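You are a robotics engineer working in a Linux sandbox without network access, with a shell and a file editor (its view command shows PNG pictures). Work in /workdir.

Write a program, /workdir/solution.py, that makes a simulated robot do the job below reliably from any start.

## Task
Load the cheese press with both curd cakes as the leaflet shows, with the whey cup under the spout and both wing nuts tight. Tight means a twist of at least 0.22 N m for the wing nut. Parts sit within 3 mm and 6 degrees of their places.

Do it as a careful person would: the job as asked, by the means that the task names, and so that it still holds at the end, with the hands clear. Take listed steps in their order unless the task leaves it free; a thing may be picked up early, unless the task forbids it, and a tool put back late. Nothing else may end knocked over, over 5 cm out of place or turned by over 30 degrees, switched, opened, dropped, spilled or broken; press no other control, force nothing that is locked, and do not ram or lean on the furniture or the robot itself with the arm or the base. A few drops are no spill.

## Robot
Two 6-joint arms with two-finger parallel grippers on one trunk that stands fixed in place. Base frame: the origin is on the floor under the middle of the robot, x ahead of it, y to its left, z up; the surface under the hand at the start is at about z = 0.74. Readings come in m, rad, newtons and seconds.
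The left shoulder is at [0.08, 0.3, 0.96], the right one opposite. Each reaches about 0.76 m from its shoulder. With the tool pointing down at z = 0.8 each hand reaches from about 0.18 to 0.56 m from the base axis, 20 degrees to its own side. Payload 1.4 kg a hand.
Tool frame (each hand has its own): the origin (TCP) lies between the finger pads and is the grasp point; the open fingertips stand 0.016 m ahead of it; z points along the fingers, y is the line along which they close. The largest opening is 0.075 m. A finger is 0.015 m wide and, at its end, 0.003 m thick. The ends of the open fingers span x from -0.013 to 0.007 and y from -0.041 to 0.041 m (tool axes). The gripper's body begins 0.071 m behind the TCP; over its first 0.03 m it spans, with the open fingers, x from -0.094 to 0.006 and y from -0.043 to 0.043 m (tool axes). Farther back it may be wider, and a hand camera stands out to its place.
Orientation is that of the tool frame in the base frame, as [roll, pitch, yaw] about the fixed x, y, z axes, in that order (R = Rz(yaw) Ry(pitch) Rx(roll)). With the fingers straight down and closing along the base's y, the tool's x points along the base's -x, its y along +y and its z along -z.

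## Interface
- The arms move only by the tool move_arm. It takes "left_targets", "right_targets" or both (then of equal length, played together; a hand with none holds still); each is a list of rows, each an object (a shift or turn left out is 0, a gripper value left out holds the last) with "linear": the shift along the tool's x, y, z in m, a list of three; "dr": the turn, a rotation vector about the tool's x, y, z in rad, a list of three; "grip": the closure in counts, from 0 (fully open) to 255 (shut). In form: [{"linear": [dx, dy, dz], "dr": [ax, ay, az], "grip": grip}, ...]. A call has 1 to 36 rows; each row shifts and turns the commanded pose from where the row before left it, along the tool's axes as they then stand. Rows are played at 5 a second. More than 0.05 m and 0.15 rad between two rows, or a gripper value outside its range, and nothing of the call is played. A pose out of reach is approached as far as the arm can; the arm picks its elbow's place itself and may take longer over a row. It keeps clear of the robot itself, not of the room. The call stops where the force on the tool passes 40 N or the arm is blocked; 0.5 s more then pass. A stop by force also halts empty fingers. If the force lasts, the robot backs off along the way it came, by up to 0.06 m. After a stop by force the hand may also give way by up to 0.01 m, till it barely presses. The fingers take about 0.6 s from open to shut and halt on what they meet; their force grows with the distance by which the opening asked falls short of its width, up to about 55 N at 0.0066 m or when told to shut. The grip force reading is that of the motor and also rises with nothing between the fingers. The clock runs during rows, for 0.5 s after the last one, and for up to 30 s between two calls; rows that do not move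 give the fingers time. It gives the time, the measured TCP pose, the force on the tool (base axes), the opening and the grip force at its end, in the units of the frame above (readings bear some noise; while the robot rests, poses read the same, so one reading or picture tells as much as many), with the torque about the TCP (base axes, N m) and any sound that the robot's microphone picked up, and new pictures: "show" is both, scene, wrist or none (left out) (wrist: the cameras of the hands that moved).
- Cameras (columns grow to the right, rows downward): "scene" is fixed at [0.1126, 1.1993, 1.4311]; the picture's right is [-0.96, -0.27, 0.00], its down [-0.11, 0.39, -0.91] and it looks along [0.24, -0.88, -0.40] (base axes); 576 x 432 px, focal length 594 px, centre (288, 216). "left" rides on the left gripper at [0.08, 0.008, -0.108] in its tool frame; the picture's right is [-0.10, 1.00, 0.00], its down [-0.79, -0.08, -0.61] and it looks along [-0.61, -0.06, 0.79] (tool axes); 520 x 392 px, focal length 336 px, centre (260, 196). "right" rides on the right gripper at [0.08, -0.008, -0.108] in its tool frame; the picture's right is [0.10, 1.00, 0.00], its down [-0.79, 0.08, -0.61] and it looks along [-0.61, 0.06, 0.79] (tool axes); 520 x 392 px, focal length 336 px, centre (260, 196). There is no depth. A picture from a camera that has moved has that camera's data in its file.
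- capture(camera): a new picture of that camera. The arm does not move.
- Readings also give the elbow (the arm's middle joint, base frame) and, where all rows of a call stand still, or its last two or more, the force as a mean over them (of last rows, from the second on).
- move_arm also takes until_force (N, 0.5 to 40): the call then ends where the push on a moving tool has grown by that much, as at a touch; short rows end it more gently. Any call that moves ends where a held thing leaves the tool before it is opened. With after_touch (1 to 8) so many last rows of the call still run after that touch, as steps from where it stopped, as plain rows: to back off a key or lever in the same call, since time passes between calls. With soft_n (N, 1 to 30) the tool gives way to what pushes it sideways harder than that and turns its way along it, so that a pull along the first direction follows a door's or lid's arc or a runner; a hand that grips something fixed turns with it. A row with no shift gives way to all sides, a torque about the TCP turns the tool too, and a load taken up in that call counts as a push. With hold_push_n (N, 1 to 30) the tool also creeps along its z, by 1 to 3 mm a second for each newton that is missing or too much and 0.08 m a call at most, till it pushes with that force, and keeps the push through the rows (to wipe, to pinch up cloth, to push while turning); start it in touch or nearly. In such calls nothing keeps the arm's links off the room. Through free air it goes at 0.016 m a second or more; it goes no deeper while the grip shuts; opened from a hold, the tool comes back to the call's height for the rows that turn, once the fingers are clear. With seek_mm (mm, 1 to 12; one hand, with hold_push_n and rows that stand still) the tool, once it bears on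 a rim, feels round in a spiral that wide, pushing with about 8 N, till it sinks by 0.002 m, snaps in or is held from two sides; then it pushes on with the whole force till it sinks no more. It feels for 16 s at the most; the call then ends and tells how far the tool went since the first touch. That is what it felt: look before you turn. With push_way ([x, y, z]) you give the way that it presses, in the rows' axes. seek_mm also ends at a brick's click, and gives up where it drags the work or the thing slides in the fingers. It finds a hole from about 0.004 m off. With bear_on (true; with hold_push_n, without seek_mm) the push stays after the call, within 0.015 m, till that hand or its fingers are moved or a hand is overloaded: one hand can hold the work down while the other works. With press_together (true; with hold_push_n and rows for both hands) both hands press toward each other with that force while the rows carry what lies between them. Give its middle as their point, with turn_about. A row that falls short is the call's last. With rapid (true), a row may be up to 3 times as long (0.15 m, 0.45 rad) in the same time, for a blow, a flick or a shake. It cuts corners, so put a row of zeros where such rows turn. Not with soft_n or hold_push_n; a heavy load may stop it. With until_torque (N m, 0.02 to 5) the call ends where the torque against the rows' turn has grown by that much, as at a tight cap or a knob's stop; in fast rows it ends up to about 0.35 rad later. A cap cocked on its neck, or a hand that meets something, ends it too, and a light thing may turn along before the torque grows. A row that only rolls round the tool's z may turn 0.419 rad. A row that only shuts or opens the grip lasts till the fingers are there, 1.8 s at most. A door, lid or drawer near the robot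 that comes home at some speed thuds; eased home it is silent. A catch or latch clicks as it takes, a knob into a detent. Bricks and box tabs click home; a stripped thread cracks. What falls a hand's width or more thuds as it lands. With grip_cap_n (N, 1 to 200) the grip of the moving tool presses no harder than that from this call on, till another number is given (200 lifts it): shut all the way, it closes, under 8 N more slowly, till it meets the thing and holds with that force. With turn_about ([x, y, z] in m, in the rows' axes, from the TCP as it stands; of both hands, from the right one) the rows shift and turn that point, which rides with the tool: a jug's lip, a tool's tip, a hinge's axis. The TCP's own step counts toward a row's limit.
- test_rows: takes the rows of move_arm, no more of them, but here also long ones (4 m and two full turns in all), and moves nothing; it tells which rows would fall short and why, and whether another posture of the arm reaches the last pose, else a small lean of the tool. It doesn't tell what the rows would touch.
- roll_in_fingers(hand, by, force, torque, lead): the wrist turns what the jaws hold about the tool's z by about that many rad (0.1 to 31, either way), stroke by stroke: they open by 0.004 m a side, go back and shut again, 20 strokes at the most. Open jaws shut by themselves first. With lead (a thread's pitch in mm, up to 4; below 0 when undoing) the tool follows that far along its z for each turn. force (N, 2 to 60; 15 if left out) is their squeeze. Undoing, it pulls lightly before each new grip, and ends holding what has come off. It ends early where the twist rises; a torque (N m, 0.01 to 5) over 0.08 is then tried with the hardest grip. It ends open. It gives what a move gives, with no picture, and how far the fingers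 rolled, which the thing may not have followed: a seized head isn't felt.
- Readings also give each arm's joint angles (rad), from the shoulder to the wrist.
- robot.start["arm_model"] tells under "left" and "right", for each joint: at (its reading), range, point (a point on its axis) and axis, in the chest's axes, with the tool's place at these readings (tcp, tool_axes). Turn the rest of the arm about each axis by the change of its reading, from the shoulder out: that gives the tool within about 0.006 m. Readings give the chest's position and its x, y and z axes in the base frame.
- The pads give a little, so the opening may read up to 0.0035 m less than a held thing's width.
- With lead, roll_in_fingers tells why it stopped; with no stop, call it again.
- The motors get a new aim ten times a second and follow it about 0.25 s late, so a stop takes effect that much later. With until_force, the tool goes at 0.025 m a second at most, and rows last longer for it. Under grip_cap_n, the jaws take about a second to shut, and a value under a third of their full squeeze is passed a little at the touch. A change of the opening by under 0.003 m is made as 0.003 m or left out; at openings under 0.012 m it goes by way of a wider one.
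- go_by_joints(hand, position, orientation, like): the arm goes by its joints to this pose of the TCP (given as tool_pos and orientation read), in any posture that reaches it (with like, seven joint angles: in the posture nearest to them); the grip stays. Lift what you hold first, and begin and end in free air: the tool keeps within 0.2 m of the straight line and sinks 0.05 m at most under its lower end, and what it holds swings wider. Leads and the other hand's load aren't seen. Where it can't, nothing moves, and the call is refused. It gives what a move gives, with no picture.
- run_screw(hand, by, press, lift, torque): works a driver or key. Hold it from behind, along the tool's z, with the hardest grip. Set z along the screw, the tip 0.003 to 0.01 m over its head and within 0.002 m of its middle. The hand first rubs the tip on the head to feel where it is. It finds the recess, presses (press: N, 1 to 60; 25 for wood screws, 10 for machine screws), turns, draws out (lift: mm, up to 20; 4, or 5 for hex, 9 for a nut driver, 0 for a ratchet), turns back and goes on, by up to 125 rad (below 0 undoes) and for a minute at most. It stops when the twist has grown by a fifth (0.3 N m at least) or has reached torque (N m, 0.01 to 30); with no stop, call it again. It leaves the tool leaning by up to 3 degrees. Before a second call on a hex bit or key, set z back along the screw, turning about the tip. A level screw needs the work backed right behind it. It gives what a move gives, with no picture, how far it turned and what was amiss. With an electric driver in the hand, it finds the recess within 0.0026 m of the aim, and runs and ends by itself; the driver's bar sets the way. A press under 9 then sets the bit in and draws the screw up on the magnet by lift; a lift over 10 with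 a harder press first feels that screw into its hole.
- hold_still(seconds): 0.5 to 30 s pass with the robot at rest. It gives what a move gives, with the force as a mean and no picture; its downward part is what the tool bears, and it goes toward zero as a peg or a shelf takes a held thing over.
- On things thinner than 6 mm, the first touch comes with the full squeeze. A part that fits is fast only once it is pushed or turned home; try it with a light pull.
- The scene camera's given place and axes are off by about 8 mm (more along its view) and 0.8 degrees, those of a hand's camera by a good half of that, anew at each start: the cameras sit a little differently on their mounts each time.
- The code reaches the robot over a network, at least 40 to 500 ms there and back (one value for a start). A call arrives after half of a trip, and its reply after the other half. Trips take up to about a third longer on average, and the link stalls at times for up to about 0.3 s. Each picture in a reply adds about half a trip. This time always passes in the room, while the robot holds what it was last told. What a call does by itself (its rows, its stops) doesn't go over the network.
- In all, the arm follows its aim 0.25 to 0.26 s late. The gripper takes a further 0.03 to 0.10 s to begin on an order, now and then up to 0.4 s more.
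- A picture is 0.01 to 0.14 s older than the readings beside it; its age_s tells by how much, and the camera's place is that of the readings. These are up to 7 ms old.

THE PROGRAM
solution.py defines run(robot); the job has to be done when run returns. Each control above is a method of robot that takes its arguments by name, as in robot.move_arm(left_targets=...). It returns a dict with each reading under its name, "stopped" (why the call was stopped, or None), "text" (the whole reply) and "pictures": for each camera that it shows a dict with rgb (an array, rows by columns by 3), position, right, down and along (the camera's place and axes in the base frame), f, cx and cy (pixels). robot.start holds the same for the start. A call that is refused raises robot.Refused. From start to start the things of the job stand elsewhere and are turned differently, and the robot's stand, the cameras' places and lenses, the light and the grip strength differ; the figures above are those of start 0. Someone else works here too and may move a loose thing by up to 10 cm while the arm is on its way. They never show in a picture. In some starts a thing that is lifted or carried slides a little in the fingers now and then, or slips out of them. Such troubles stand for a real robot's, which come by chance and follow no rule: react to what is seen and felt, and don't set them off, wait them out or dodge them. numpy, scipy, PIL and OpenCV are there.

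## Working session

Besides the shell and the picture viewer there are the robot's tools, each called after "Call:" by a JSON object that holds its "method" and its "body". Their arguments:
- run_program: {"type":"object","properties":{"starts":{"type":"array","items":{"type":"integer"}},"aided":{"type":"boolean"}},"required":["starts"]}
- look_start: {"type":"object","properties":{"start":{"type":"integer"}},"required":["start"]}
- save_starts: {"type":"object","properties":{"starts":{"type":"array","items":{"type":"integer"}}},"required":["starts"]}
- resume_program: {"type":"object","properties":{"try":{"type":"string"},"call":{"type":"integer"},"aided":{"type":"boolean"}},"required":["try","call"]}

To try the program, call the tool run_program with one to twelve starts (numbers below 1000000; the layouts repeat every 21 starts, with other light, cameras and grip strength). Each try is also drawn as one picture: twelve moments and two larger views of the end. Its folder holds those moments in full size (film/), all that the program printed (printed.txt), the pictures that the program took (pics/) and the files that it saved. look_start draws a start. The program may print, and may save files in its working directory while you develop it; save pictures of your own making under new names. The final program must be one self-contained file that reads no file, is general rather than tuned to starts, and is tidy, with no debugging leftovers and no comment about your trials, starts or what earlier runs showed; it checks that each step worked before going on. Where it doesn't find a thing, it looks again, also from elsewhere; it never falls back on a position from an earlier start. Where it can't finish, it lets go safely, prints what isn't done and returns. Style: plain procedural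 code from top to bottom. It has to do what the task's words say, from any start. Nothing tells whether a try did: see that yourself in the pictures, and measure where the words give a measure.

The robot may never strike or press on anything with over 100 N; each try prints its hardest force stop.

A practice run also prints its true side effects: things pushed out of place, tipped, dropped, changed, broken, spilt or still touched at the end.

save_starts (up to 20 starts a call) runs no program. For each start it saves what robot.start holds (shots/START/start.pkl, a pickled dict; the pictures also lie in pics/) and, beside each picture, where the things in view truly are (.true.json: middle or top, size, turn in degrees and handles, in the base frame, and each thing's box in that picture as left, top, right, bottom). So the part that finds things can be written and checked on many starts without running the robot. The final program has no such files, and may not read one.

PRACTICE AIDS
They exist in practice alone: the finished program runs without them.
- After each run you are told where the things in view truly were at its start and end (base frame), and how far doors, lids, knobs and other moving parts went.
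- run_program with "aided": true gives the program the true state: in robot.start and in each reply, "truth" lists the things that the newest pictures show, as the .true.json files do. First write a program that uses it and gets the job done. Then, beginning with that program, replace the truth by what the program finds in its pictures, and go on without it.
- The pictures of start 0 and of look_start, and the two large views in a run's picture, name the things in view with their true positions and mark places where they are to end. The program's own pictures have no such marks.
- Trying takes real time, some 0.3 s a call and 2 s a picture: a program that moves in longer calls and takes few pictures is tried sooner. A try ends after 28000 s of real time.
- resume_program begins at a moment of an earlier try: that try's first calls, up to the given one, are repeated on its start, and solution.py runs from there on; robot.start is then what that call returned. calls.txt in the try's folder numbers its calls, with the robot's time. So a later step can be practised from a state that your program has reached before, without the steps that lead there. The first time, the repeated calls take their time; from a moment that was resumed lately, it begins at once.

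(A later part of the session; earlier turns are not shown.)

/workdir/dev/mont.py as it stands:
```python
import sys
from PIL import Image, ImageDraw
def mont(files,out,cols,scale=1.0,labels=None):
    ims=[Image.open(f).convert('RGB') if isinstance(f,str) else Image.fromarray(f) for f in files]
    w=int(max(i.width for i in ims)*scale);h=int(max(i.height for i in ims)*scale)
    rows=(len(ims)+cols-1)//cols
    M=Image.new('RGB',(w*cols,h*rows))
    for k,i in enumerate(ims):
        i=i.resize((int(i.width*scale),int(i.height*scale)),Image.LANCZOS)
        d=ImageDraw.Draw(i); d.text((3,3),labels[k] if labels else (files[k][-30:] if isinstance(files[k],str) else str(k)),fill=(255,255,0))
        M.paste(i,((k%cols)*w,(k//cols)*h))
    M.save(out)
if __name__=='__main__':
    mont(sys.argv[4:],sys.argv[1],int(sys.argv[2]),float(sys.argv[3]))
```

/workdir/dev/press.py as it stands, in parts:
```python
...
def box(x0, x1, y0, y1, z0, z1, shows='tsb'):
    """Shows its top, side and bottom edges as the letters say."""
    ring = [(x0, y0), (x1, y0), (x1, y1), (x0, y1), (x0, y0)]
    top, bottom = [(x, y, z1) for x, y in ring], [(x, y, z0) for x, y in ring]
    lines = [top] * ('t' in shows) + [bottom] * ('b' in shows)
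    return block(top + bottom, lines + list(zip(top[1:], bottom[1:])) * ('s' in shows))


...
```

```bash
cd /workdir; cat dev/src/45_search.py dev/src/50_motion.py
```

```text
# ---------------------------------------------------------------- searching the table

CELL = 0.003
PLAN = np.stack(np.meshgrid(np.arange(0.15, 0.85, CELL), np.arange(-0.7, 0.7, CELL), indexing='ij'), -1)


def rectangle(x, y, z):
    return np.array([(x, y, z), (-x, y, z), (-x, -y, z), (x, -y, z), (x, y, z)])


def pattern(lines, colour, spots, period=0.0):
    """What marks a part from above: level edges, spots of a colour, and its turn of symmetry."""
    points, ways = along_lines(lines, sum(norm(np.diff(line, axis=0), axis=1).sum() for line in lines) / 48)
    return Record(points=points, ways=ways, colour=colour, spots=np.array(spots, float), period=period)


PATTERNS = dict(
    press=pattern([rectangle(0.058, 0.125, BED), rectangle(0.1245, 0.135, 0.0085)[1:3],
                   circle(CUP_X, 0, 0.028, 0.0145)], 'warm', rectangle(0.04, 0.08, BED), np.pi / 2),
    board=pattern([rectangle(0.085, 0.045, 0.012)], 'warm', rectangle(0.078, 0.038, 0.012), np.pi),
    cake=pattern([circle(0, 0, 0.0245, 0.044)], 'white', circle(0, 0, 0.016, 0.045, 6)),
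    mould=pattern([circle(0, 0, 0.0285, 0.070)], 'cold', circle(0, 0, 0.02, 0.070, 6)),
    follower=pattern([circle(0, 0, 0.026, 0.0115), circle(0, 0, 0.011, 0.054)], 'warm',
                     np.vstack([circle(0, 0, 0.02, 0.0115, 5), circle(0, 0, 0.006, 0.054, 3)])),
    bar=pattern([rectangle(0.12, 0.016, 0.016)], 'warm', [(x, 0.008, 0.016) for x in np.linspace(-0.113, 0.113, 7)], np.pi),
    pan=pattern([rectangle(0.0422, 0.0815, 0.018), *[circle(0, s * MOULD_Y, 0.032, 0.005) for s in SIDES],
                 *[np.array([(-0.074, s * 0.01, 0.011), (-0.043, s * 0.01, 0.011)]) for s in SIDES]],
                'cold', rectangle(0.03, 0.06, 0.005), 2 * np.pi),
    cup=pattern([circle(0, 0, 0.0215, 0.044)], 'cold', circle(0, 0, 0.014, 0.044, 6)),
    nut=pattern([circle(0, 0, 0.009, 0.012), rectangle(0.02, 0.002, 0.018)], 'warm',
                [(x, 0, 0.012) for x in (-0.016, -0.009, 0.009, 0.016)], np.pi))
STANDING = np.array([0.004, 0.004, 0.0001, 0.0005, 0.0005, 0.06])


def plan_layers(views, height, colour):
    """Edges in eight directions and a colour, as the views show them on a level plane."""
    sums = np.zeros((WAYS + 2, *PLAN.shape[:2]), np.float32)
    cells = np.dstack([PLAN, np.full(PLAN.shape[:2], height)])
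    for view in views:
        ahead = carry(inv(camera_of(view)), cells)
        pixels = project(view, ahead, view.arm.errors[LENS])
        shown = (ahead[..., 2] > 0.06) & in_picture(view, pixels, 3) & (ahead[..., 2] < 0.6)
        for shape, at in hand_parts(view.opening)[:3]:
            to_part = inv(at) @ mount_of(view.arm)
            shown[shown] = ~covered(shape, carry(to_part, ahead[shown]), to_part[:3, 3], 0.0015)
        column, row = np.round(pixels[shown]).astype(int).T
        by_x, by_y = [rate[shown] for rate in np.gradient(pixels, axis=(0, 1))]
        weight = np.minimum(np.abs(by_x[:, 0] * by_y[:, 1] - by_x[:, 1] * by_y[:, 0]) / 10, 1)
        for way, angle in enumerate(np.arange(WAYS) * np.pi / WAYS):
            tangent = by_x * np.cos(angle) + by_y * np.sin(angle)
            sums[way][shown] += weight * view.maps[1, way_index(tangent[:, ::-1] * (-1, 1)), row, column]
        sums[WAYS][shown] += weight * view.colours[colour][row, column]
        sums[-1][shown] += weight
    sums[:WAYS] += 0.005
    sums[WAYS] += 0.02
    return np.pad(sums[:-1] / (sums[-1] + 0.04), ((0, 0), (64, 64), (64, 64)))


def likely_places(views, kind, floor, allowed):
    """The places where the pattern of a part matches best."""
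    marks = PATTERNS[kind]
    layers = {z: plan_layers(views, floor + z, marks.colour)
              for z in set(np.r_[marks.points[:, 2], marks.spots[:, 2]].round(4))}

    def mean_at(points, channels):
        total = 0
        for (i, j), z, channel in zip(np.round(points[:, :2] / CELL).astype(int) + 64, points[:, 2].round(4), channels):
            total = total + layers[z][channel, i:i + PLAN.shape[0], j:j + PLAN.shape[1]]
        return total / len(points)

    count = int(marks.period * norm(marks.points[:, :2], axis=1).max() / 0.005) + 1
    yaws = (np.arange(count) - count // 2) * marks.period / count
    best, best_yaw = np.zeros(PLAN.shape[:2]), np.zeros(PLAN.shape[:2])
    for yaw in yaws:
        turned = upright(0, 0, 0, yaw)
        score = (mean_at(carry(turned, marks.points), way_index(carry(turned, marks.ways)))
                 * mean_at(carry(turned, marks.spots), [WAYS] * len(marks.spots)) * allowed)
        best_yaw[score > best] = yaw
        best = np.maximum(best, score)
    places = []
    for _ in range(7):
        cell = np.unravel_index(best.argmax(), best.shape)
        if best[cell] > 0.06:
            places.append((best[cell], upright(*PLAN[cell], floor, best_yaw[cell])))
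        best[norm(PLAN - PLAN[cell], axis=2) < 0.012] = 0
    return places


def judge_place(views, kind, pose, slack):
    """Fit the whole model at a likely place; gives how well it matches and the better place."""
    prior = np.diag(np.square(np.r_[slack * np.array([0.004, 0.004, 0.002, 0.008, 0.008, 0.04]), 0, 0]))
    fits = []
    for view in views:
        camera = camera_of(view)
        if (inv(camera) @ pose)[2, 3] > 0.05 and len(fits) < 4:
            hand = blockers(view, None)[:len(world.things)] + [(s, inv(mount_of(view.arm)) @ at, 0.001) for s, at in hand_parts(view.opening)[:3]]
            fit = fit_edges(view, SHAPES[kind], inv(camera) @ pose, prior, hand)
            if fit:
                fits.append((fit, camera @ fit.pose))
    if not fits:
        return 0.0, pose
    weights = np.array([fit.count for fit, _ in fits])
    share = weights @ [fit.share for fit, _ in fits] / (weights.sum() + 20)
    found = max(fits, key=lambda pair: pair[0].count * pair[0].share)[1]
    return share, upright(*found[:2, 3], pose[2, 3], yaw_of(found))


def search(views, kind, floor=TABLE, near=None, within=0.15, slack=1.0, apart_from=None):
    """Places of parts of a kind that are not known yet, the clearest first."""
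    allowed = np.ones(PLAN.shape[:2], np.float32)
    if near is not None:
        allowed *= norm(PLAN - near[:2], axis=2) < within
    cells = np.c_[PLAN.reshape(-1, 2), np.full(allowed.size, floor + 0.004)]
    for thing in world.things:
        if thing is not apart_from and not thing.holder:
            local = carry(inv(thing.pose), cells)
            inside = ((local > thing.shape.low - (0.006, 0.006, 0)) & (local < thing.shape.high + (0.006, 0.006, 0))).all(1)
            allowed[inside.reshape(allowed.shape)] = 0
    judged = []
    for score, pose in likely_places(views, kind, floor, allowed):
        by_range = sorted(views, key=lambda view: norm(camera_of(view)[:3, 3] - pose[:3, 3]))
        judged.append((*judge_place(by_range, kind, pose, slack), score))
    return sorted(judged, key=lambda pair: -pair[0])


# ---------------------------------------------------------------- moving

def play(arm, aims, grip=None, **options):
    """Send joint aims as rows, in as many calls as it takes."""
    rows = []
    for aim in aims:
        ends = chain(arm, np.array([arm.aim, aim]))[0]
        whole = inv(ends[0]) @ ends[1]
        parts = int(max(norm(whole[:3, 3]) / 0.047, norm(turn_of(whole)) / 0.14)) + 1
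        poses = chain(arm, np.linspace(arm.aim, aim, parts + 1))[0]
        rows += [dict(linear=step[:3, 3].tolist(), dr=turn_of(step).tolist()) for step in inv(poses[:-1]) @ poses[1:]]
        arm.aim = aim
    if grip is not None:
        rows[0]['grip'] = grip
    for part in np.array_split(rows, (len(rows) + 35) // 36):
        take_reading(world.robot.move_arm(**{arm.name + '_targets': list(part)}, **options))
        if world.reading['stopped']:
            arm.aim = arm.q
            raise Trouble(f"the {arm.name} arm was stopped: {world.reading['stopped']}")


def follow(arm, path, step=0.025, free=True, **options):
    """Go through true joint angles.  Each aim leads by the friction of the joints that move,
    and the last one lets them rest; what is missed in free air improves that lead."""
    goals = [arm.q] + [q - joint_errors(arm, q) for q in path]
    aims, way = [], np.zeros(6)
    for start, end in zip(goals, goals[1:]):
        before, way = way, np.where(np.abs(end - start) > 0.0006, np.sign(end - start), 0)
        if (way != before).any():
            aims.append(start + arm.bias + 0.75 * way * arm.slack)
        ends = chain(arm, np.array([start, end]))[0]
        whole = inv(ends[0]) @ ends[1]
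        count = int(max(norm(whole[:3, 3]), 0.25 * norm(turn_of(whole))) / step) + 1
        aims += list(np.linspace(start, end, count + 1)[1:] + arm.bias + way * arm.slack)
    play(arm, aims + aims[-1:] * 2 + [goals[-1] + arm.bias], **options)
    miss = goals[-1] - arm.q
    if free:
        if np.abs(miss).max() > 0.06:
            raise Trouble(f'the {arm.name} arm did not get to where it was sent')
        arm.bias += 0.4 * miss * np.abs(way)
        arm.slack = np.clip(arm.slack + 0.25 * miss * way, 0.003, 0.045)


def straight(arm, pose):
    """Joint angles along the straight way of the tool to a pose."""
    now = tool_of(arm)
    shift, turn = pose[:3, 3] - now[:3, 3], turn_of(pose @ inv(now))
    count = int(max(norm(shift), 0.2 * norm(turn)) / 0.02) + 1
    poses = [frame(now[:3, 3] + part * shift, part * turn) @ shifted(now, -now[:3, 3])
             for part in np.arange(1, count + 1) / count]
    path, room = solve_joints(arm, poses, joints_of(arm))
    if room.min() < -0.5:
        raise Trouble(f'the {arm.name} arm cannot reach that far')
    return path


def slide(arm, shift, step=0.012, **options):
    follow(arm, straight(arm, shifted(tool_of(arm), shift)), step, **options)


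def settle(arm, goal, point, within, weights=(1, 1, 0.5, 0.05, 0.05, 0.03), tries=8):
    """Bring a frame that rides on the tool to its goal, with few joints and those that slip least."""
    for attempt in range(tries + 1):
        pose, rates = chain(arm, joints_of(arm))
        now = pose @ point
        miss = np.r_[goal[:3, 3] - now[:3, 3], turn_of(goal @ inv(now))] * weights
        if norm(miss) < within or attempt == tries:
            return norm(miss) < 2 * within
        rates[:3] += np.cross(rates[3:].T, now[:3, 3] - pose[:3, 3]).T
        rates *= np.array(weights)[:, None]
        choices = []
        for used in (np.arange(1, 64)[:, None] >> np.arange(6)) & 1:
            part = rates * used
            change = np.linalg.solve(part.T @ part + 1e-5 * np.eye(6), part.T @ miss)
            choices.append((norm(part @ change - miss) ** 2 + (0.0016 * norm(part)) ** 2, change))
        follow(arm, [joints_of(arm) + min(choices, key=lambda choice: choice[0])[1]], 0.012)


def set_grip(arm, opening, force=200):
    count = int(np.clip(round(255 * (1 - opening / OPEN)), 0, 255))
    play(arm, [arm.aim] * 3, count, grip_cap_n=force)


# ---------------------------------------------------------------- keeping clear

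SHELF = model(box(-0.15, 0.19, -0.42, 0.42, TABLE, 0.88, ''), step=0.1)
ROOM = 0.03


def hand_skin(opening):
    return np.vstack([carry(at, shape.skin) for shape, at in hand_parts(opening)])


def moving_skin(arm):
    load = [carry(arm.held.pose, arm.held.shape.skin)] if arm.held else []
    return np.vstack([hand_skin(arm.opening)] + load)


def obstacles(arm, *apart_from):
    """What an arm may run into, as shapes with their poses."""
    found = [(t.shape, place_of(t)) for t in world.things if t is not arm.held and all(t is not a for a in apart_from)]
    for other in world.arms:
        if other is not arm:
            found += [(shape, tool_of(other) @ at) for shape, at in hand_parts(other.opening)]
    return found + [(SHELF, np.eye(4))]


def clearance(poses, skin, around):
    """For each tool pose, the gap between the skin and the table or the obstacles, up to ROOM."""
    points = carry(poses, skin)
    gap = np.minimum(points[..., 2].min(1) - TABLE, ROOM)
    for shape, at in around:
        corners = carry(at, np.stack(np.meshgrid(*zip(shape.low, shape.high)), -1).reshape(-1, 3))
        which, point = np.nonzero(((points > corners.min(0) - ROOM) & (points < corners.max(0) + ROOM)).all(2))
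        np.minimum.at(gap, which, distance(shape, carry(inv(at), points[which, point])))
    return gap


def plan_route(arm, goal, margin):
    """Shortest clear way to joint angles, through places above and short of both ends."""
    ends = np.array([joints_of(arm), goal])
    anchors = chain(arm, np.linspace(*ends, 3))[0]
    places = []
    for anchor in anchors:
        inward = unit((arm.base - anchor[:3, 3]) * (1, 1, 0))
        places += [shifted(anchor, up * UP + back * inward) for up in (0, 0.04, 0.09, 0.15, 0.22)
                   for back in (0, 0.05, 0.11, 0.18) if up or back]
    nodes, room = solve_joints(arm, places)
    nodes = np.vstack([ends, nodes[room > 0]])
    skin, around = moving_skin(arm), obstacles(arm)
    marks = carry(chain(arm, nodes)[0], np.array([(0, 0, 0), (0.1, 0, -0.1), (-0.05, 0.1, -0.1)]))
    lengths = norm(marks[:, None] - marks, axis=3).max(2)
    at_ends = clearance(anchors[::2], skin, around)

    def clear(a, b):
        poses = chain(arm, np.linspace(nodes[a], nodes[b], int(lengths[a, b] / 0.012) + 2))[0]
        away = norm(poses[:, None, :3, 3] - anchors[::2, :3, 3], axis=2)
        wanted = np.minimum((at_ends - 0.002 + 0.15 * away).min(1), margin)
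        return all((clearance(poses[k::3], skin, around) > wanted[k::3]).all() for k in (2, 1, 0) if k < len(poses))

    queue, reached = [(0.0, 0.0, [0])], set()
    while queue:
        _, cost, route = heapq.heappop(queue)
        node = route[-1]
        if node in reached or (node and not clear(*route[-2:])):
            continue
        if node == 1:
            return nodes[route[1:]]
        reached.add(node)
        for onward in set(range(len(nodes))) - reached:
            total = cost + lengths[node, onward] + 0.04
            heapq.heappush(queue, (total + 1.3 * lengths[onward, 1], total, route + [onward]))
    return None


def travel(arm, pose):
    goal, room = solve_joints(arm, pose)
    if room[0] < -0.5:
        raise Trouble(f'the {arm.name} arm cannot reach that far')
    for margin in (0.022, 0.012):
        route = plan_route(arm, goal[0], margin)
        if route is not None:
            return follow(arm, route)
    raise Trouble(f'the {arm.name} arm finds no clear way')
```

```bash
cd /workdir; cat dev/src/60_look.py dev/dv.py
```

```text
# ---------------------------------------------------------------- looking

def take_view(arm):
    return make_view(arm, world.robot.capture(camera=arm.name)['pictures'][arm.name])


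def look(arm):
    """Measure all that the hand's camera shows; gives the view, with each thing's share of edges."""
    view = take_view(arm)
    view.shares = {id(thing): measure(view, thing) for thing in world.things}
    return view


def around_shoulder(arm, bearing, reach, height, turn, lean, spin=0.0):
    """A tool pose by its place from the shoulder; angles count toward the robot's middle."""
    heading = -arm.side * bearing
    position = (arm.base[0] + reach * np.cos(heading), arm.base[1] + reach * np.sin(heading), height)
    return leaning(position, heading - arm.side * turn, lean, arm.side * spin)


PRESS_VIEWS = ((0.72, 0.40, 1.00, -0.45, 0.25), (0.62, 0.36, 0.98, 0.0, 0.15), (0.25, 0.40, 0.99, 0.75, 0.35),
               (0.75, 0.42, 0.96, -0.55, 0.7), (0.45, 0.37, 0.95, 0.1, 0.65, 0.3))
TABLE_VIEWS = ((0.30, 0.24, 0.99, 0.0, 0.0), (0.15, 0.44, 0.97, -0.1, 0.2), (-0.25, 0.44, 0.97, 0.0, 0.2),
               (-0.45, 0.27, 0.98, 0.0, 0.0), (-0.05, 0.33, 0.98, 0.0, 0.05))
REST = (-0.05, 0.30, 0.98, 0.0, 0.3)


def survey():
    """Calibrate each arm on the press, and take pictures of the table."""
    views = []
    for arm in world.arms:
        measure_fingers(take_view(arm))
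        slide(arm, 0.1 * UP, 0.025)
        for spot in PRESS_VIEWS + TABLE_VIEWS:
            follow(arm, solve_joints(arm, around_shoulder(arm, *spot))[0])
            views.append(take_view(arm))
            measure_fingers(views[-1])
            if not world.things:
                share, pose, _ = max(search(views[-1:], 'press', slack=4), default=(0, 0, 0), key=lambda f: f[0])
                if share > 0.65:
                    add_thing('press', pose, STANDING * (6, 6, 1, 1, 1, 1))
            if world.things:
                measure(views[-1], world.things[0], 0.65)
        follow(arm, solve_joints(arm, around_shoulder(arm, *REST))[0])
    return views


def begin(robot):
    world.robot, world.reading, world.cov, world.things = robot, robot.start, np.zeros((0, 0)), []
    world.arms = [make_arm('left', 1), make_arm('right', -1)]
    take_reading(robot.start)


# development helpers
import sys,pickle,time; sys.path.insert(0,'/workdir/dev')
import press as P
from press import *
from mont import mont
np.set_printoptions(precision=2,suppress=True,linewidth=170)
def init(start):
    world.__dict__.clear(); world.reading=start; world.cov=np.zeros((0,0)); world.things=[]
    world.arms=[make_arm('left',1),make_arm('right',-1)]; take_reading(start)
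def dots(rgb,sets,s=2,box=None):
    im=cv2.resize(np.ascontiguousarray(np.clip(rgb,0,255).astype(np.uint8)),None,fx=s,fy=s,interpolation=cv2.INTER_CUBIC)
    for uv,col in sets:
        for u,v in uv:
            if abs(u)<2000 and abs(v)<2000: cv2.circle(im,(int(((u+.5)*s-.5)*16),int(((v+.5)*s-.5)*16)),14,col,-1,cv2.LINE_AA,4)
    return im if box is None else im[box[1]*s:box[3]*s,box[0]*s:box[2]*s]
def overlay_sets(view):
    sets=[];lens=view.arm.errors[LENS]
    for t in world.things:
        seen=inv(camera_of(view))@place_of(t);p,w=visible_edges(view,t.shape,seen,blockers(view,t))
        sets.append((project(view,carry(seen,p),lens),(0,255,0) if t.holder else (255,0,0)))
    for sh,at in hand_parts(view.opening)[:2]:
        sets.append((project(view,carry(inv(mount_of(view.arm))@at,sh.points[::3]),lens),(255,255,0)))
    return sets
def overlay(view,s=2): return dots(view.image,overlay_sets(view),s)

# ---- logging robot
import os,json
class Logged:
    def __init__(s,robot,calls=0):
        s._r=robot;s.start=robot.start;s.Refused=robot.Refused;s.n=calls;s.log=[('start',{},s._slim(robot.start))];s.t0=time.time()
    def _slim(s,d):
        d=dict(d)
        if d.get('pictures'): d['pictures']={k:{**v,'rgb':np.asarray(v['rgb'],np.uint8)} for k,v in d['pictures'].items()}
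        return d
    def __getattr__(s,name):
        f=getattr(s._r,name)
        def call(**kw):
            d=f(**kw);s.n+=1;s.log.append((name,kw,s._slim(d)))
            if d.get('truth'): world.truth=d['truth']
            return d
        return call
    def save(s,f='log.pkl'): pickle.dump(s.log,open(f,'wb'))
def say(*a):
    r=getattr(world,'robot',None)
    print(f"[{getattr(r,'n',0)} t={world.reading.get('time',0):.0f} w={time.time()-getattr(r,'t0',time.time()):.0f}]",*a,flush=True)
def checkpoint(name):
    pickle.dump(dict({k:v for k,v in world.__dict__.items() if k!='robot'},calls=world.robot.n),open(f'ck_{name}.pkl','wb'));say('CHECKPOINT',name)
def restore(robot,f):
    d=pickle.load(open(f,'rb'));world.__dict__.clear();world.__dict__.update(d);world.robot=Logged(robot,d['calls'])
    for t in world.things: t.shape=SHAPES[t.kind]
def savepic(im,name):
    os.makedirs('ov',exist_ok=True);cv2.imwrite(f'ov/{world.robot.n:04d}_{name}.jpg',im[...,::-1],[1,90])
```

```bash
cd /workdir; cat runs/010_start1/printed.txt | grep -v follow | cut -c1-330; ls runs/010_start1 runs/010_start1/ov
```

```text
[46 t=94 w=76] board [(0.68, 0.71, [370.0, -225.0], -67), (0.68, 0.34, [370.0, -225.0], -67), (0.67, 0.3, [369.0, -225.0], -67), (0.45, 0.3, [781.0, -80.0], -73), (0.34, 0.29, [371.0, -224.0], -69)]
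[46 t=94 w=81] cake [(0.73, 0.75, [352.0, -191.0], 0), (0.72, 0.41, [351.0, -188.0], 0), (0.68, 0.78, [385.0, -267.0], 0), (0.42, 0.41, [828.0, -125.0], 0), (0.32, 0.46, [825.0, -111.0], 0)]
[46 t=94 w=85] mould [(0.91, 0.65, [456.0, 200.0], 0), (0.91, 0.7, [351.0, 308.0], 0), (0.46, 0.48, [818.0, -146.0], 0), (0.45, 0.51, [820.0, -145.0], 0), (0.43, 0.51, [815.0, -86.0], 0)]
[46 t=94 w=94] bar [(0.92, 0.69, [536.0, -389.0], 10), (0.88, 0.5, [537.0, -389.0], 10), (0.87, 0.57, [536.0, -388.0], 10), (0.72, 0.46, [563.0, -385.0], 10), (0.71, 0.48, [513.0, -392.0], 10)]
[46 t=94 w=101] pan [(0.86, 0.39, [634.0, 302.0], -29), (0.85, 0.46, [635.0, 301.0], -29), (0.84, 0.46, [634.0, 301.0], -29), (0.83, 0.66, [635.0, 301.0], -29), (0.82, 0.47, [634.0, 301.0], -30)]
[46 t=94 w=104] cup [(0.6, 0.52, [453.0, 441.0], 0), (0.54, 0.46, [754.0, 11.0], 0), (0.46, 0.43, [769.0, 7.0], 0), (0.28, 0.42, [334.0, 666.0], 0), (0.26, 0.44, [320.0, 666.0], 0)]
[46 t=94 w=107] nut [(0.66, 0.54, [302.0, -462.0], 83), (0.6, 0.56, [479.0, -468.0], 83), (0.45, 0.42, [772.0, 1.0], 55), (0.4, 0.43, [811.0, -175.0], -69), (0.37, 0.51, [823.0, -184.0], -14)]
[46 t=94 w=107] CHECKPOINT found
[49 t=129 w=126] settle True [-0.21  0.2  -0.48]
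[63 t=159 w=147] settle True [-0.07  0.05 -0.38]
[64 t=159 w=148] mould [('press', 0.93), ('mould', 0.65), ('mould', 0.96), ('pan', 0.79), ('cup', 0.71)] [354.78 304.34 740.05] [ 0.4  -0.77 -0.45 -2.68 -2.9   0.33]
[66 t=164 w=151] mould [('mould', 0.73), ('mould', 0.94), ('pan', 0.78), ('cup', 0.73)] [354.53 304.33 740.06] [ 0.97 -0.43  0.44 -2.16 -0.73 -0.87]
[70 t=174 w=157] settle True [ 0.26 -0.21 -0.  ]
[82 t=199 w=173] settle True [0.32 0.2  0.89]
[91 t=218 w=186] settle True [-0.08 -0.13  0.07]
[92 t=218 w=187] pan [('pan', 0.68)] [630.55 300.03 739.93] [ 2.86 -2.05  0.46  2.91 -3.38  2.71]
[94 t=222 w=190] pan [('pan', 0.67), ('cup', 0.82)] [630.79 300.1  739.94] [ 0.69 -0.8   2.14  1.37  0.24  1.51]
[98 t=232 w=196] settle True [-0.09  0.    0.72]
[99 t=232 w=197] cup [('pan', 0.79), ('cup', 0.47)] [451.8  439.4  740.01] [ 0.64 -2.96 -0.48 -0.2  -5.38 -0.54]
[101 t=236 w=200] cup [('cup', 0.51)] [451.84 439.46 740.01] [-0.07 -1.75 -0.12  0.22 -1.05 -0.66]
[103 t=241 w=204] cup [('press', 0.64), ('pan', 0.77), ('cup', 0.38)] [451.55 439.48 740.01] [ 0.67 -1.72 -1.09  0.35 -4.78  2.18]
[110 t=258 w=215] settle True [-0.03 -0.11 -0.07]
[111 t=258 w=215] nut [('bar', 0.77), ('nut', 0.64)] [ 302.14 -462.16  740.  ] [ 1.18 -0.88  0.3   1.45 -4.79  1.75]
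[115 t=269 w=223] nut [('nut', 0.62), ('nut', 0.68)] [ 303.17 -461.71  740.  ] [ 1.1   0.12  0.53  0.84 -2.85 -0.  ]
[124 t=289 w=236] settle True [ 0.3  -0.07 -0.87]
[125 t=289 w=237] nut [('bar', 1.0), ('nut', 0.56)] [ 479.38 -468.27  740.  ] [-0.44 -2.26  0.66  1.19 -3.14  1.18]
[129 t=299 w=245] nut [('bar', 1.0), ('nut', 0.57)] [ 479.42 -468.17  740.02] [ 0.96  0.93  0.53 -0.03 -3.01  0.59]
[129 t=299 w=245] [  8.82   3.6    1.8   24.28   7.71 -22.36   0.   -11.04  17.96   7.99 -38.03   0.     0.68  -1.7   -0.95   0.34  -4.76   2.07  -2.03   0.03   5.5    0.31  -0.72   0.53
  -3.63  -1.84]
[129 t=299 w=245] [ -5.93  -0.3    1.63  39.59 -13.29 -47.86   0.     1.7   13.74  36.76 -19.36   0.     0.96   0.93   0.53  -0.03  -3.01   0.59   1.46   0.84  -0.11   3.59   1.43  -7.33
   0.2    2.34]
[129 t=299 w=245] [529.03  -1.31 740.08] -0.005805112200461416
runs/010_start1:
calls.txt
ck_found.pkl
film
film.png
log.pkl
ov
pics
printed.txt
solution.py

runs/010_start1/ov:
0046_s0.jpg
0046_s1.jpg
0046_s10.jpg
0046_s11.jpg
0046_s12.jpg
0046_s13.jpg
0046_s14.jpg
0046_s15.jpg
0046_s16.jpg
0046_s17.jpg
0046_s18.jpg
0046_s19.jpg
0046_s2.jpg
0046_s3.jpg
0046_s4.jpg
0046_s5.jpg
0046_s6.jpg
0046_s7.jpg
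0046_s8.jpg
0046_s9.jpg
0050_cake.jpg
0052_cake.jpg
0054_cake.jpg
0064_mould.jpg
0066_mould.jpg
0071_follower.jpg
0073_follower.jpg
0083_bar.jpg
0085_bar.jpg
0092_pan.jpg
0094_pan.jpg
0099_cup.jpg
0101_cup.jpg
0103_cup.jpg
0111_nut.jpg
0113_nut.jpg
0115_nut.jpg
0125_nut.jpg
0127_nut.jpg
0129_nut.jpg
```

View /workdir/start0/pics/000_scene.png

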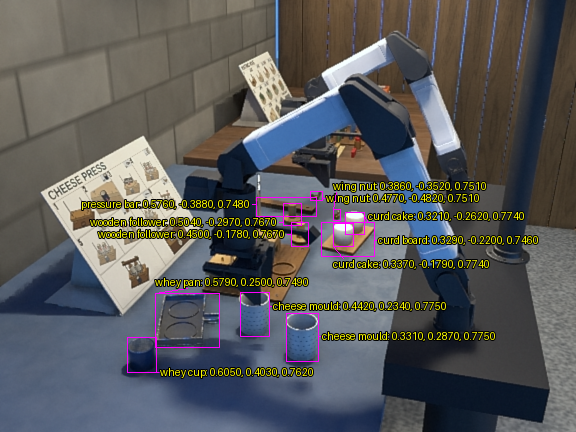

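```bash
cd /workdir; cat dev/mont.py dev/zoom.py; python3 dev/mont.py dev/m.png 3 0.6 runs/010_start1/ov/005[024]_cake.jpg runs/010_start1/ov/0{099,101,103}_cup.jpg runs/010_start1/ov/011[135]_nut.jpg
```

```text
import sys
from PIL import Image, ImageDraw
def mont(files,out,cols,scale=1.0,labels=None):
    ims=[Image.open(f).convert('RGB') if isinstance(f,str) else Image.fromarray(f) for f in files]
    w=int(max(i.width for i in ims)*scale);h=int(max(i.height for i in ims)*scale)
    rows=(len(ims)+cols-1)//cols
    M=Image.new('RGB',(w*cols,h*rows))
    for k,i in enumerate(ims):
        i=i.resize((int(i.width*scale),int(i.height*scale)),Image.LANCZOS)
        d=ImageDraw.Draw(i); d.text((3,3),labels[k] if labels else (files[k][-30:] if isinstance(files[k],str) else str(k)),fill=(255,255,0))
        M.paste(i,((k%cols)*w,(k//cols)*h))
    M.save(out)
if __name__=='__main__':
    mont(sys.argv[4:],sys.argv[1],int(sys.argv[2]),float(sys.argv[3]))
import sys
from PIL import Image, ImageDraw
def zoom(f,box,s,out,grid=20):
    i=(Image.open(f) if isinstance(f,str) else Image.fromarray(f)).convert('RGB').crop(box); i=i.resize((i.width*s,i.height*s),Image.BICUBIC)
    d=ImageDraw.Draw(i)
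    if grid:
        for x in range((box[0]//grid+1)*grid,box[2],grid):
            d.line([((x-box[0])*s,0),((x-box[0])*s,6)],fill=(0,255,0)); d.text(((x-box[0])*s-8,8),str(x),fill=(0,255,0))
        for y in range((box[1]//grid+1)*grid,box[3],grid):
            d.line([(0,(y-box[1])*s),(6,(y-box[1])*s)],fill=(0,255,0)); d.text((8,(y-box[1])*s-5),str(y),fill=(0,255,0))
    i.save(out); return i
if __name__=='__main__':
    zoom(sys.argv[1],tuple(map(int,sys.argv[2:6])),int(sys.argv[6]),sys.argv[7])
```

View /workdir/dev/m.png

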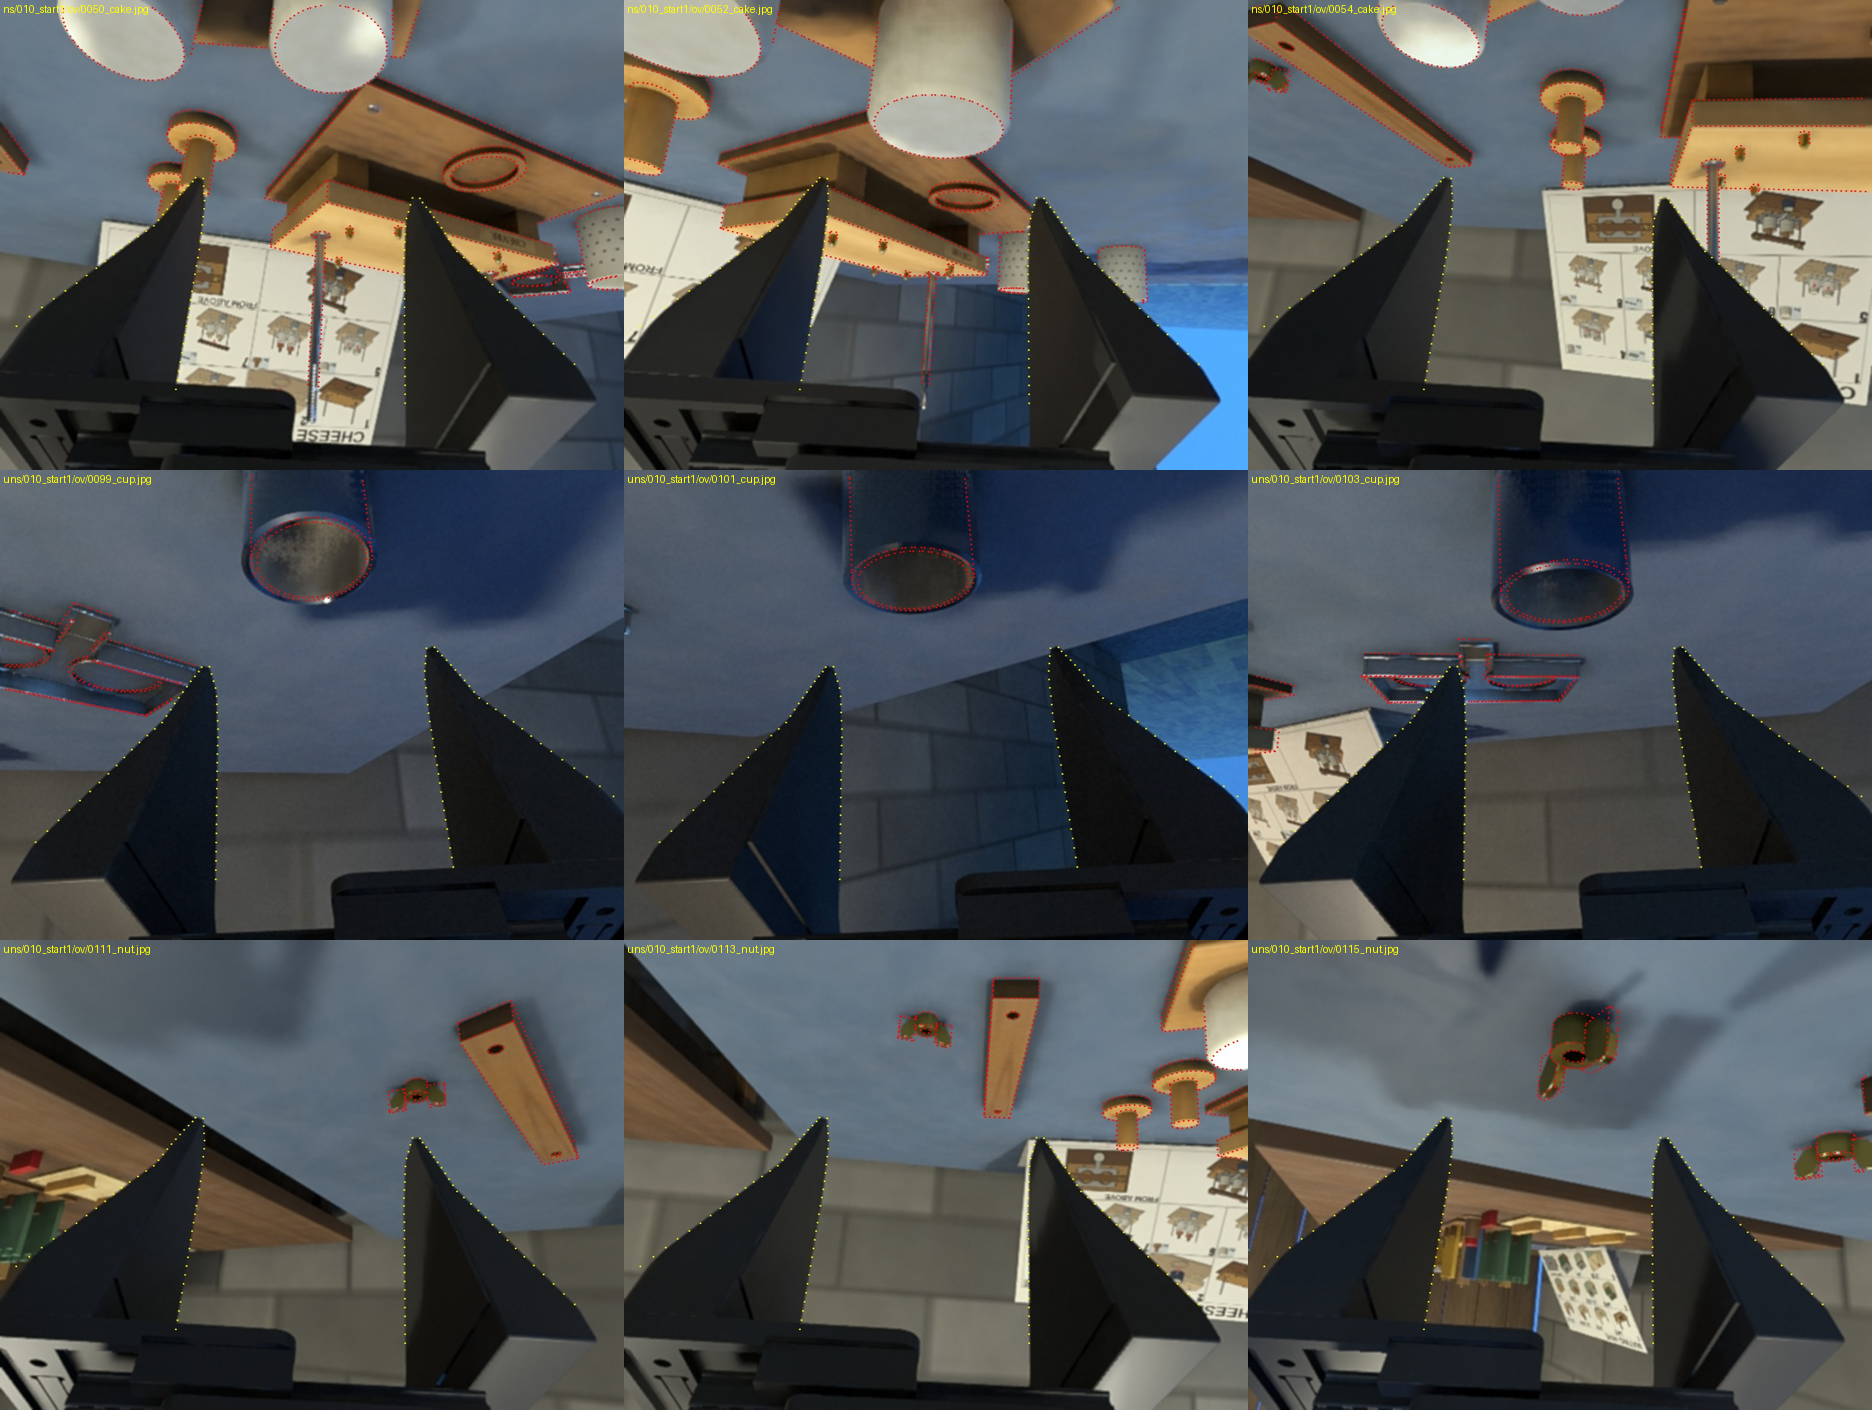

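```bash
cd /workdir; cat > dev/t_z.py <<'E'
import sys,pickle; sys.path.insert(0,'/workdir/dev')
from dv import *
from PIL import Image
ims=[]
def crop(run,n,box,s):
    log=pickle.load(open(f'/workdir/runs/{run}/log.pkl','rb'))
    p=list(log[n][2]['pictures'].values())[0]['rgb']
    im=cv2.resize(p[box[1]:box[3],box[0]:box[2]],None,fx=s,fy=s,interpolation=cv2.INTER_CUBIC).astype(float)
    im=255*(im/np.percentile(im,99.5)).clip(0,1)**.8
    return im.astype(np.uint8)[::-1,::-1]
ims=[crop('010_start1',115,(230,40,330,140),6),crop('010_start1',115,(440,130,520,210),7),crop('010_start1',113,(210,40,290,120),7),
crop('010_start1',99,(180,0,330,130),4),crop('010_start1',103,(180,10,330,140),4),crop('010_start1',52,(180,0,340,140),4)]
mont(ims,'/workdir/dev/m.png',3)
E
python3 dev/t_z.py; ls runs/010_start2/ov runs/010_start14/ov | grep -v _s
```

```text
0056_cake.jpg
0058_cake.jpg
0060_cake.jpg
0070_mould.jpg
0072_mould.jpg
0082_follower.jpg
0084_follower.jpg
0089_bar.jpg
0091_bar.jpg
0101_pan.jpg
0103_pan.jpg
0113_cup.jpg
0115_cup.jpg
0117_cup.jpg
0127_nut.jpg
0129_nut.jpg
0131_nut.jpg
0139_nut.jpg
0141_nut.jpg
0143_nut.jpg

0052_cake.jpg
0054_cake.jpg
0056_cake.jpg
0059_mould.jpg
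0061_mould.jpg
0068_follower.jpg
0070_follower.jpg
0080_bar.jpg
0082_bar.jpg
0092_pan.jpg
0094_pan.jpg
0097_cup.jpg
0099_cup.jpg
0101_cup.jpg
0111_nut.jpg
0113_nut.jpg
0115_nut.jpg
0125_nut.jpg
0127_nut.jpg
0129_nut.jpg
```

View /workdir/dev/m.png

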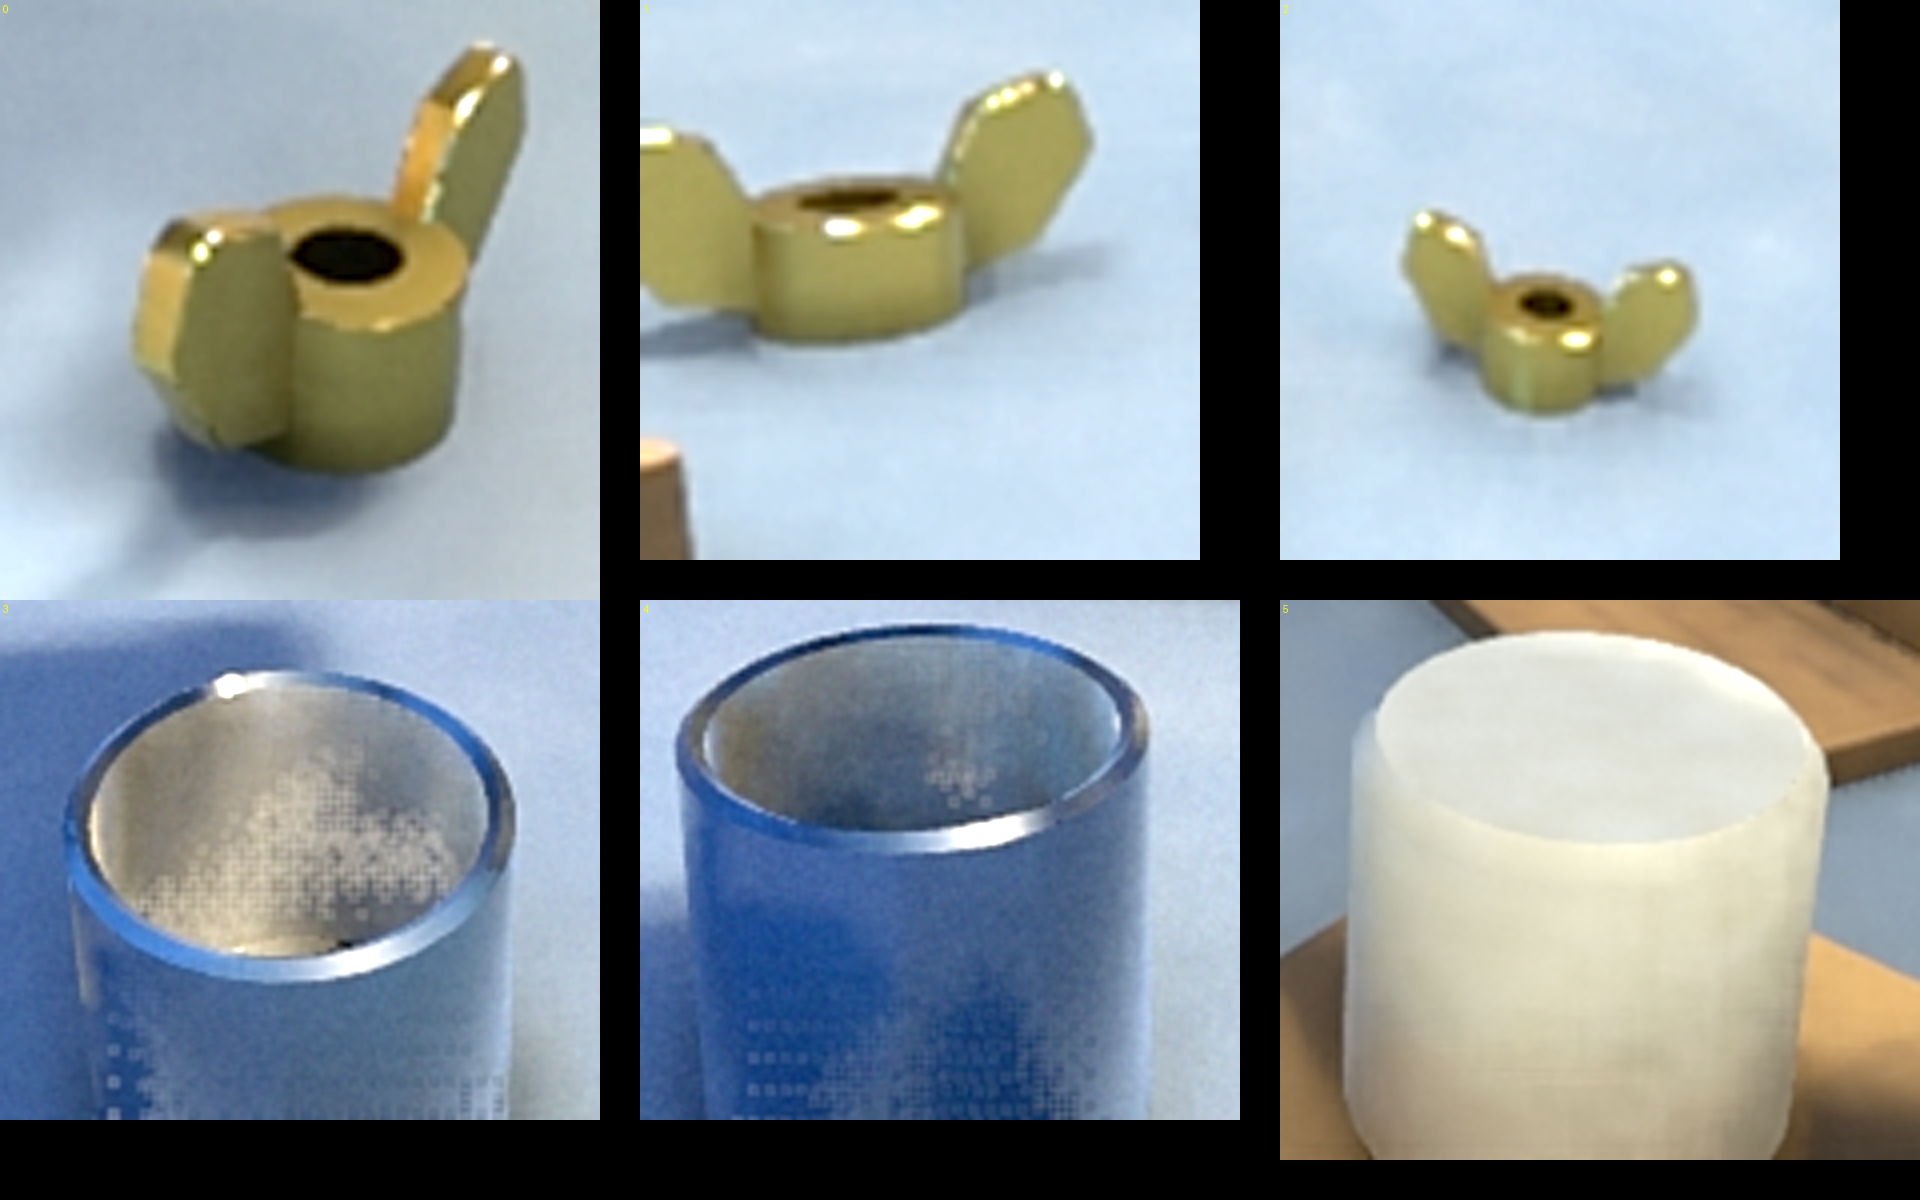

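```bash
cd /workdir; python3 - <<'E'
import pickle,json
log=pickle.load(open('runs/010_start1/log.pkl','rb'))
print(log[0][2].keys())
for t in log[0][2].get('truth',[]): print(t)
print(log[115][2].get('truth'))
print(log[0][2]['arm_model']['left'])
E
cat shots/0/*scene*.true.json 2>/dev/null | head -c 1500; ls shots/0 shots/0/*
```

```text
dict_keys(['stopped', 'text', 'time', 'left_tool_pos', 'left_orientation', 'left_contact_force', 'left_wrist_torque', 'left_grip_width', 'left_grasp_force', 'left_joint angles', 'left_elbow', 'right_tool_pos', 'right_orientation', 'right_contact_force', 'right_wrist_torque', 'right_grip_width', 'right_grasp_force', 'right_joint angles', 'right_elbow', 'chest position', 'chest axes', 'truth', 'pictures', 'arm_model'])
{'name': 'whey pan', 'centre': [0.627, 0.311, 0.749], 'size': [0.166, 0.12, 0.018], 'yaw': -119.0, 'tilt': 0, 'foot_top_z': [0.74, 0.758]}
{'name': 'cheese mould', 'centre': [0.36, 0.304, 0.775], 'size': [0.059, 0.059, 0.07], 'yaw': -90.0, 'tilt': 0, 'foot_top_z': [0.74, 0.81]}
{'name': 'curd cake', 'centre': [0.361, -0.185, 0.774], 'size': [0.051, 0.051, 0.045], 'yaw': -66.0, 'tilt': 0, 'foot_top_z': [0.752, 0.797]}
{'name': 'wooden follower', 'centre': [0.617, -0.219, 0.767], 'size': [0.052, 0.052, 0.054], 'yaw': -102.0, 'tilt': 0, 'foot_top_z': [0.74, 0.794]}
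{'name': 'cheese mould', 'centre': [0.464, 0.199, 0.775], 'size': [0.059, 0.059, 0.07], 'yaw': -83.0, 'tilt': 0, 'foot_top_z': [0.74, 0.81]}
{'name': 'curd cake', 'centre': [0.395, -0.262, 0.774], 'size': [0.051, 0.051, 0.045], 'yaw': -66.0, 'tilt': 0, 'foot_top_z': [0.752, 0.797]}
{'name': 'wooden follower', 'centre': [0.529, -0.211, 0.767], 'size': [0.052, 0.052, 0.054], 'yaw': -83.0, 'tilt': 0, 'foot_top_z': [0.74, 0.794]}
{'name': 'pressure bar', 'centre': [0.546, -0.385, 0.748], 'size': [0.24, 0.032, 0.016], 'yaw': 10.0, 'tilt': 0, 'foot_top_z': [0.74, 0.756]}
{'name': 'whey cup', 'centre': [0.457, 0.439, 0.762], 'size': [0.049, 0.049, 0.044], 'yaw': -113.0, 'tilt': 0, 'foot_top_z': [0.74, 0.784]}
{'name': 'wing nut', 'centre': [0.314, -0.457, 0.751], 'size': [0.044, 0.018, 0.022], 'yaw': -97.0, 'tilt': 0, 'foot_top_z': [0.74, 0.762]}
{'name': 'wing nut', 'centre': [0.489, -0.465, 0.751], 'size': [0.044, 0.018, 0.022], 'yaw': -101.0, 'tilt': 0, 'foot_top_z': [0.74, 0.762]}
{'name': 'curd board', 'centre': [0.378, -0.224, 0.746], 'size': [0.17, 0.09, 0.012], 'yaw': -66.0, 'tilt': 0, 'foot_top_z': [0.74, 0.752]}
[{'name': 'whey pan', 'centre': [0.627, 0.311, 0.749], 'size': [0.166, 0.12, 0.018], 'yaw': -119.0, 'tilt': 0, 'foot_top_z': [0.74, 0.758]}, {'name': 'cheese mould', 'centre': [0.36, 0.304, 0.775], 'size': [0.059, 0.059, 0.07], 'yaw': -90.0, 'tilt': 0, 'foot_top_z': [0.74, 0.81]}, {'name': 'curd cake', 'centre': [0.361, -0.185, 0.774], 'size': [0.051, 0.051, 0.045], 'yaw': -66.0, 'tilt': 0, 'foot_top_z': [0.752, 0.797]}, {'name': 'wooden follower', 'centre': [0.617, -0.219, 0.767], 'size': [0.052, 0.052, 0.054], 'yaw': -102.0, 'tilt': 0, 'foot_top_z': [0.74, 0.794]}, {'name': 'cheese mould', 'centre': [0.464, 0.199, 0.775], 'size': [0.059, 0.059, 0.07], 'yaw':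 -83.0, 'tilt': 0, 'foot_top_z': [0.74, 0.81]}, {'name': 'curd cake', 'centre': [0.395, -0.262, 0.774], 'size': [0.051, 0.051, 0.045], 'yaw': -66.0, 'tilt': 0, 'foot_top_z': [0.752, 0.797]}, {'name': 'wooden follower', 'centre': [0.529, -0.211, 0.767], 'size': [0.052, 0.052, 0.054], 'yaw': -83.0, 'tilt': 0, 'foot_top_z': [0.74, 0.794]}, {'name': 'pressure bar', 'centre': [0.546, -0.385, 0.748], 'size': [0.24, 0.032, 0.016], 'yaw': 10.0, 'tilt': 0, 'foot_top_z': [0.74, 0.756]}, {'name': 'whey cup', 'centre': [0.457, 0.439, 0.762], 'size': [0.049, 0.049, 0.044], 'yaw': -113.0, 'tilt': 0, 'foot_top_z': [0.74, 0.784]}, {'name': 'wing nut', 'centre': [0.314, -0.457, 0.751], 'size': [0.044, 0.018, 0.022], 'yaw': -97.0, 'tilt': 0, 'foot_top_z': [0.74, 0.762]}, {'name': 'wing nut', 'centre': [0.489, -0.465, 0.751], 'size': [0.044, 0.018, 0.022], 'yaw': -101.0, 'tilt': 0, 'foot_top_z': [0.74, 0.762]}, {'name': 'curd board', 'centre': [0.378, -0.224, 0.746], 'size': [0.17, 0.09, 0.012], 'yaw': -66.0, 'tilt': 0, 'foot_top_z': [0.74, 0.752]}]
{'at': [0.00559, 0.46164, 0.0, 1.63712, 1.02538, 1.57446, -0.01239], 'range': [[-2.58309, 3.01942], [-1.53589, 2.05949], [0.0, 0.0], [0.03491, 3.05433], [-1.53589, 1.53589], [0.03491, 3.10669], [-2.05949, 2.05949]], 'point': [[0.06, 0.3, -0.0409], [0.08, 0.2999, 0.0], [0.08, 0.2999, 0.0], [0.1976, 0.2992, 0.2364], [0.4394, 0.2979, 0.1648], [0.4802, 0.2977, 0.0915], [0.4414, 0.298, 0.0555]], 'axis': [[0.0, 0.0, -1.0], [0.0055, 1.0, 0.0], [0.0, 0.0, 0.0], [0.0055, 1.0, 0.0], [0.0055, 1.0, 0.0], [0.9998, -0.0055, 0.0174], [-0.0175, -0.0035, 0.9998]], 'slides': [False, False, False, False, False, False, False], 'tcp': [0.3997, 0.2993, -0.0763], 'tool_axes': [[-0.9997, 0.0179, -0.0174], [0.0178, 0.9998, 0.0038], [0.0175, 0.0035, -0.9998]]}
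shots/0/start.pkl

shots/0:
pics
start.pkl

shots/0/pics:
000_left.json
000_left.png
000_left.true.json
000_right.json
000_right.png
000_right.true.json
000_scene.json
000_scene.png
000_scene.true.json
```

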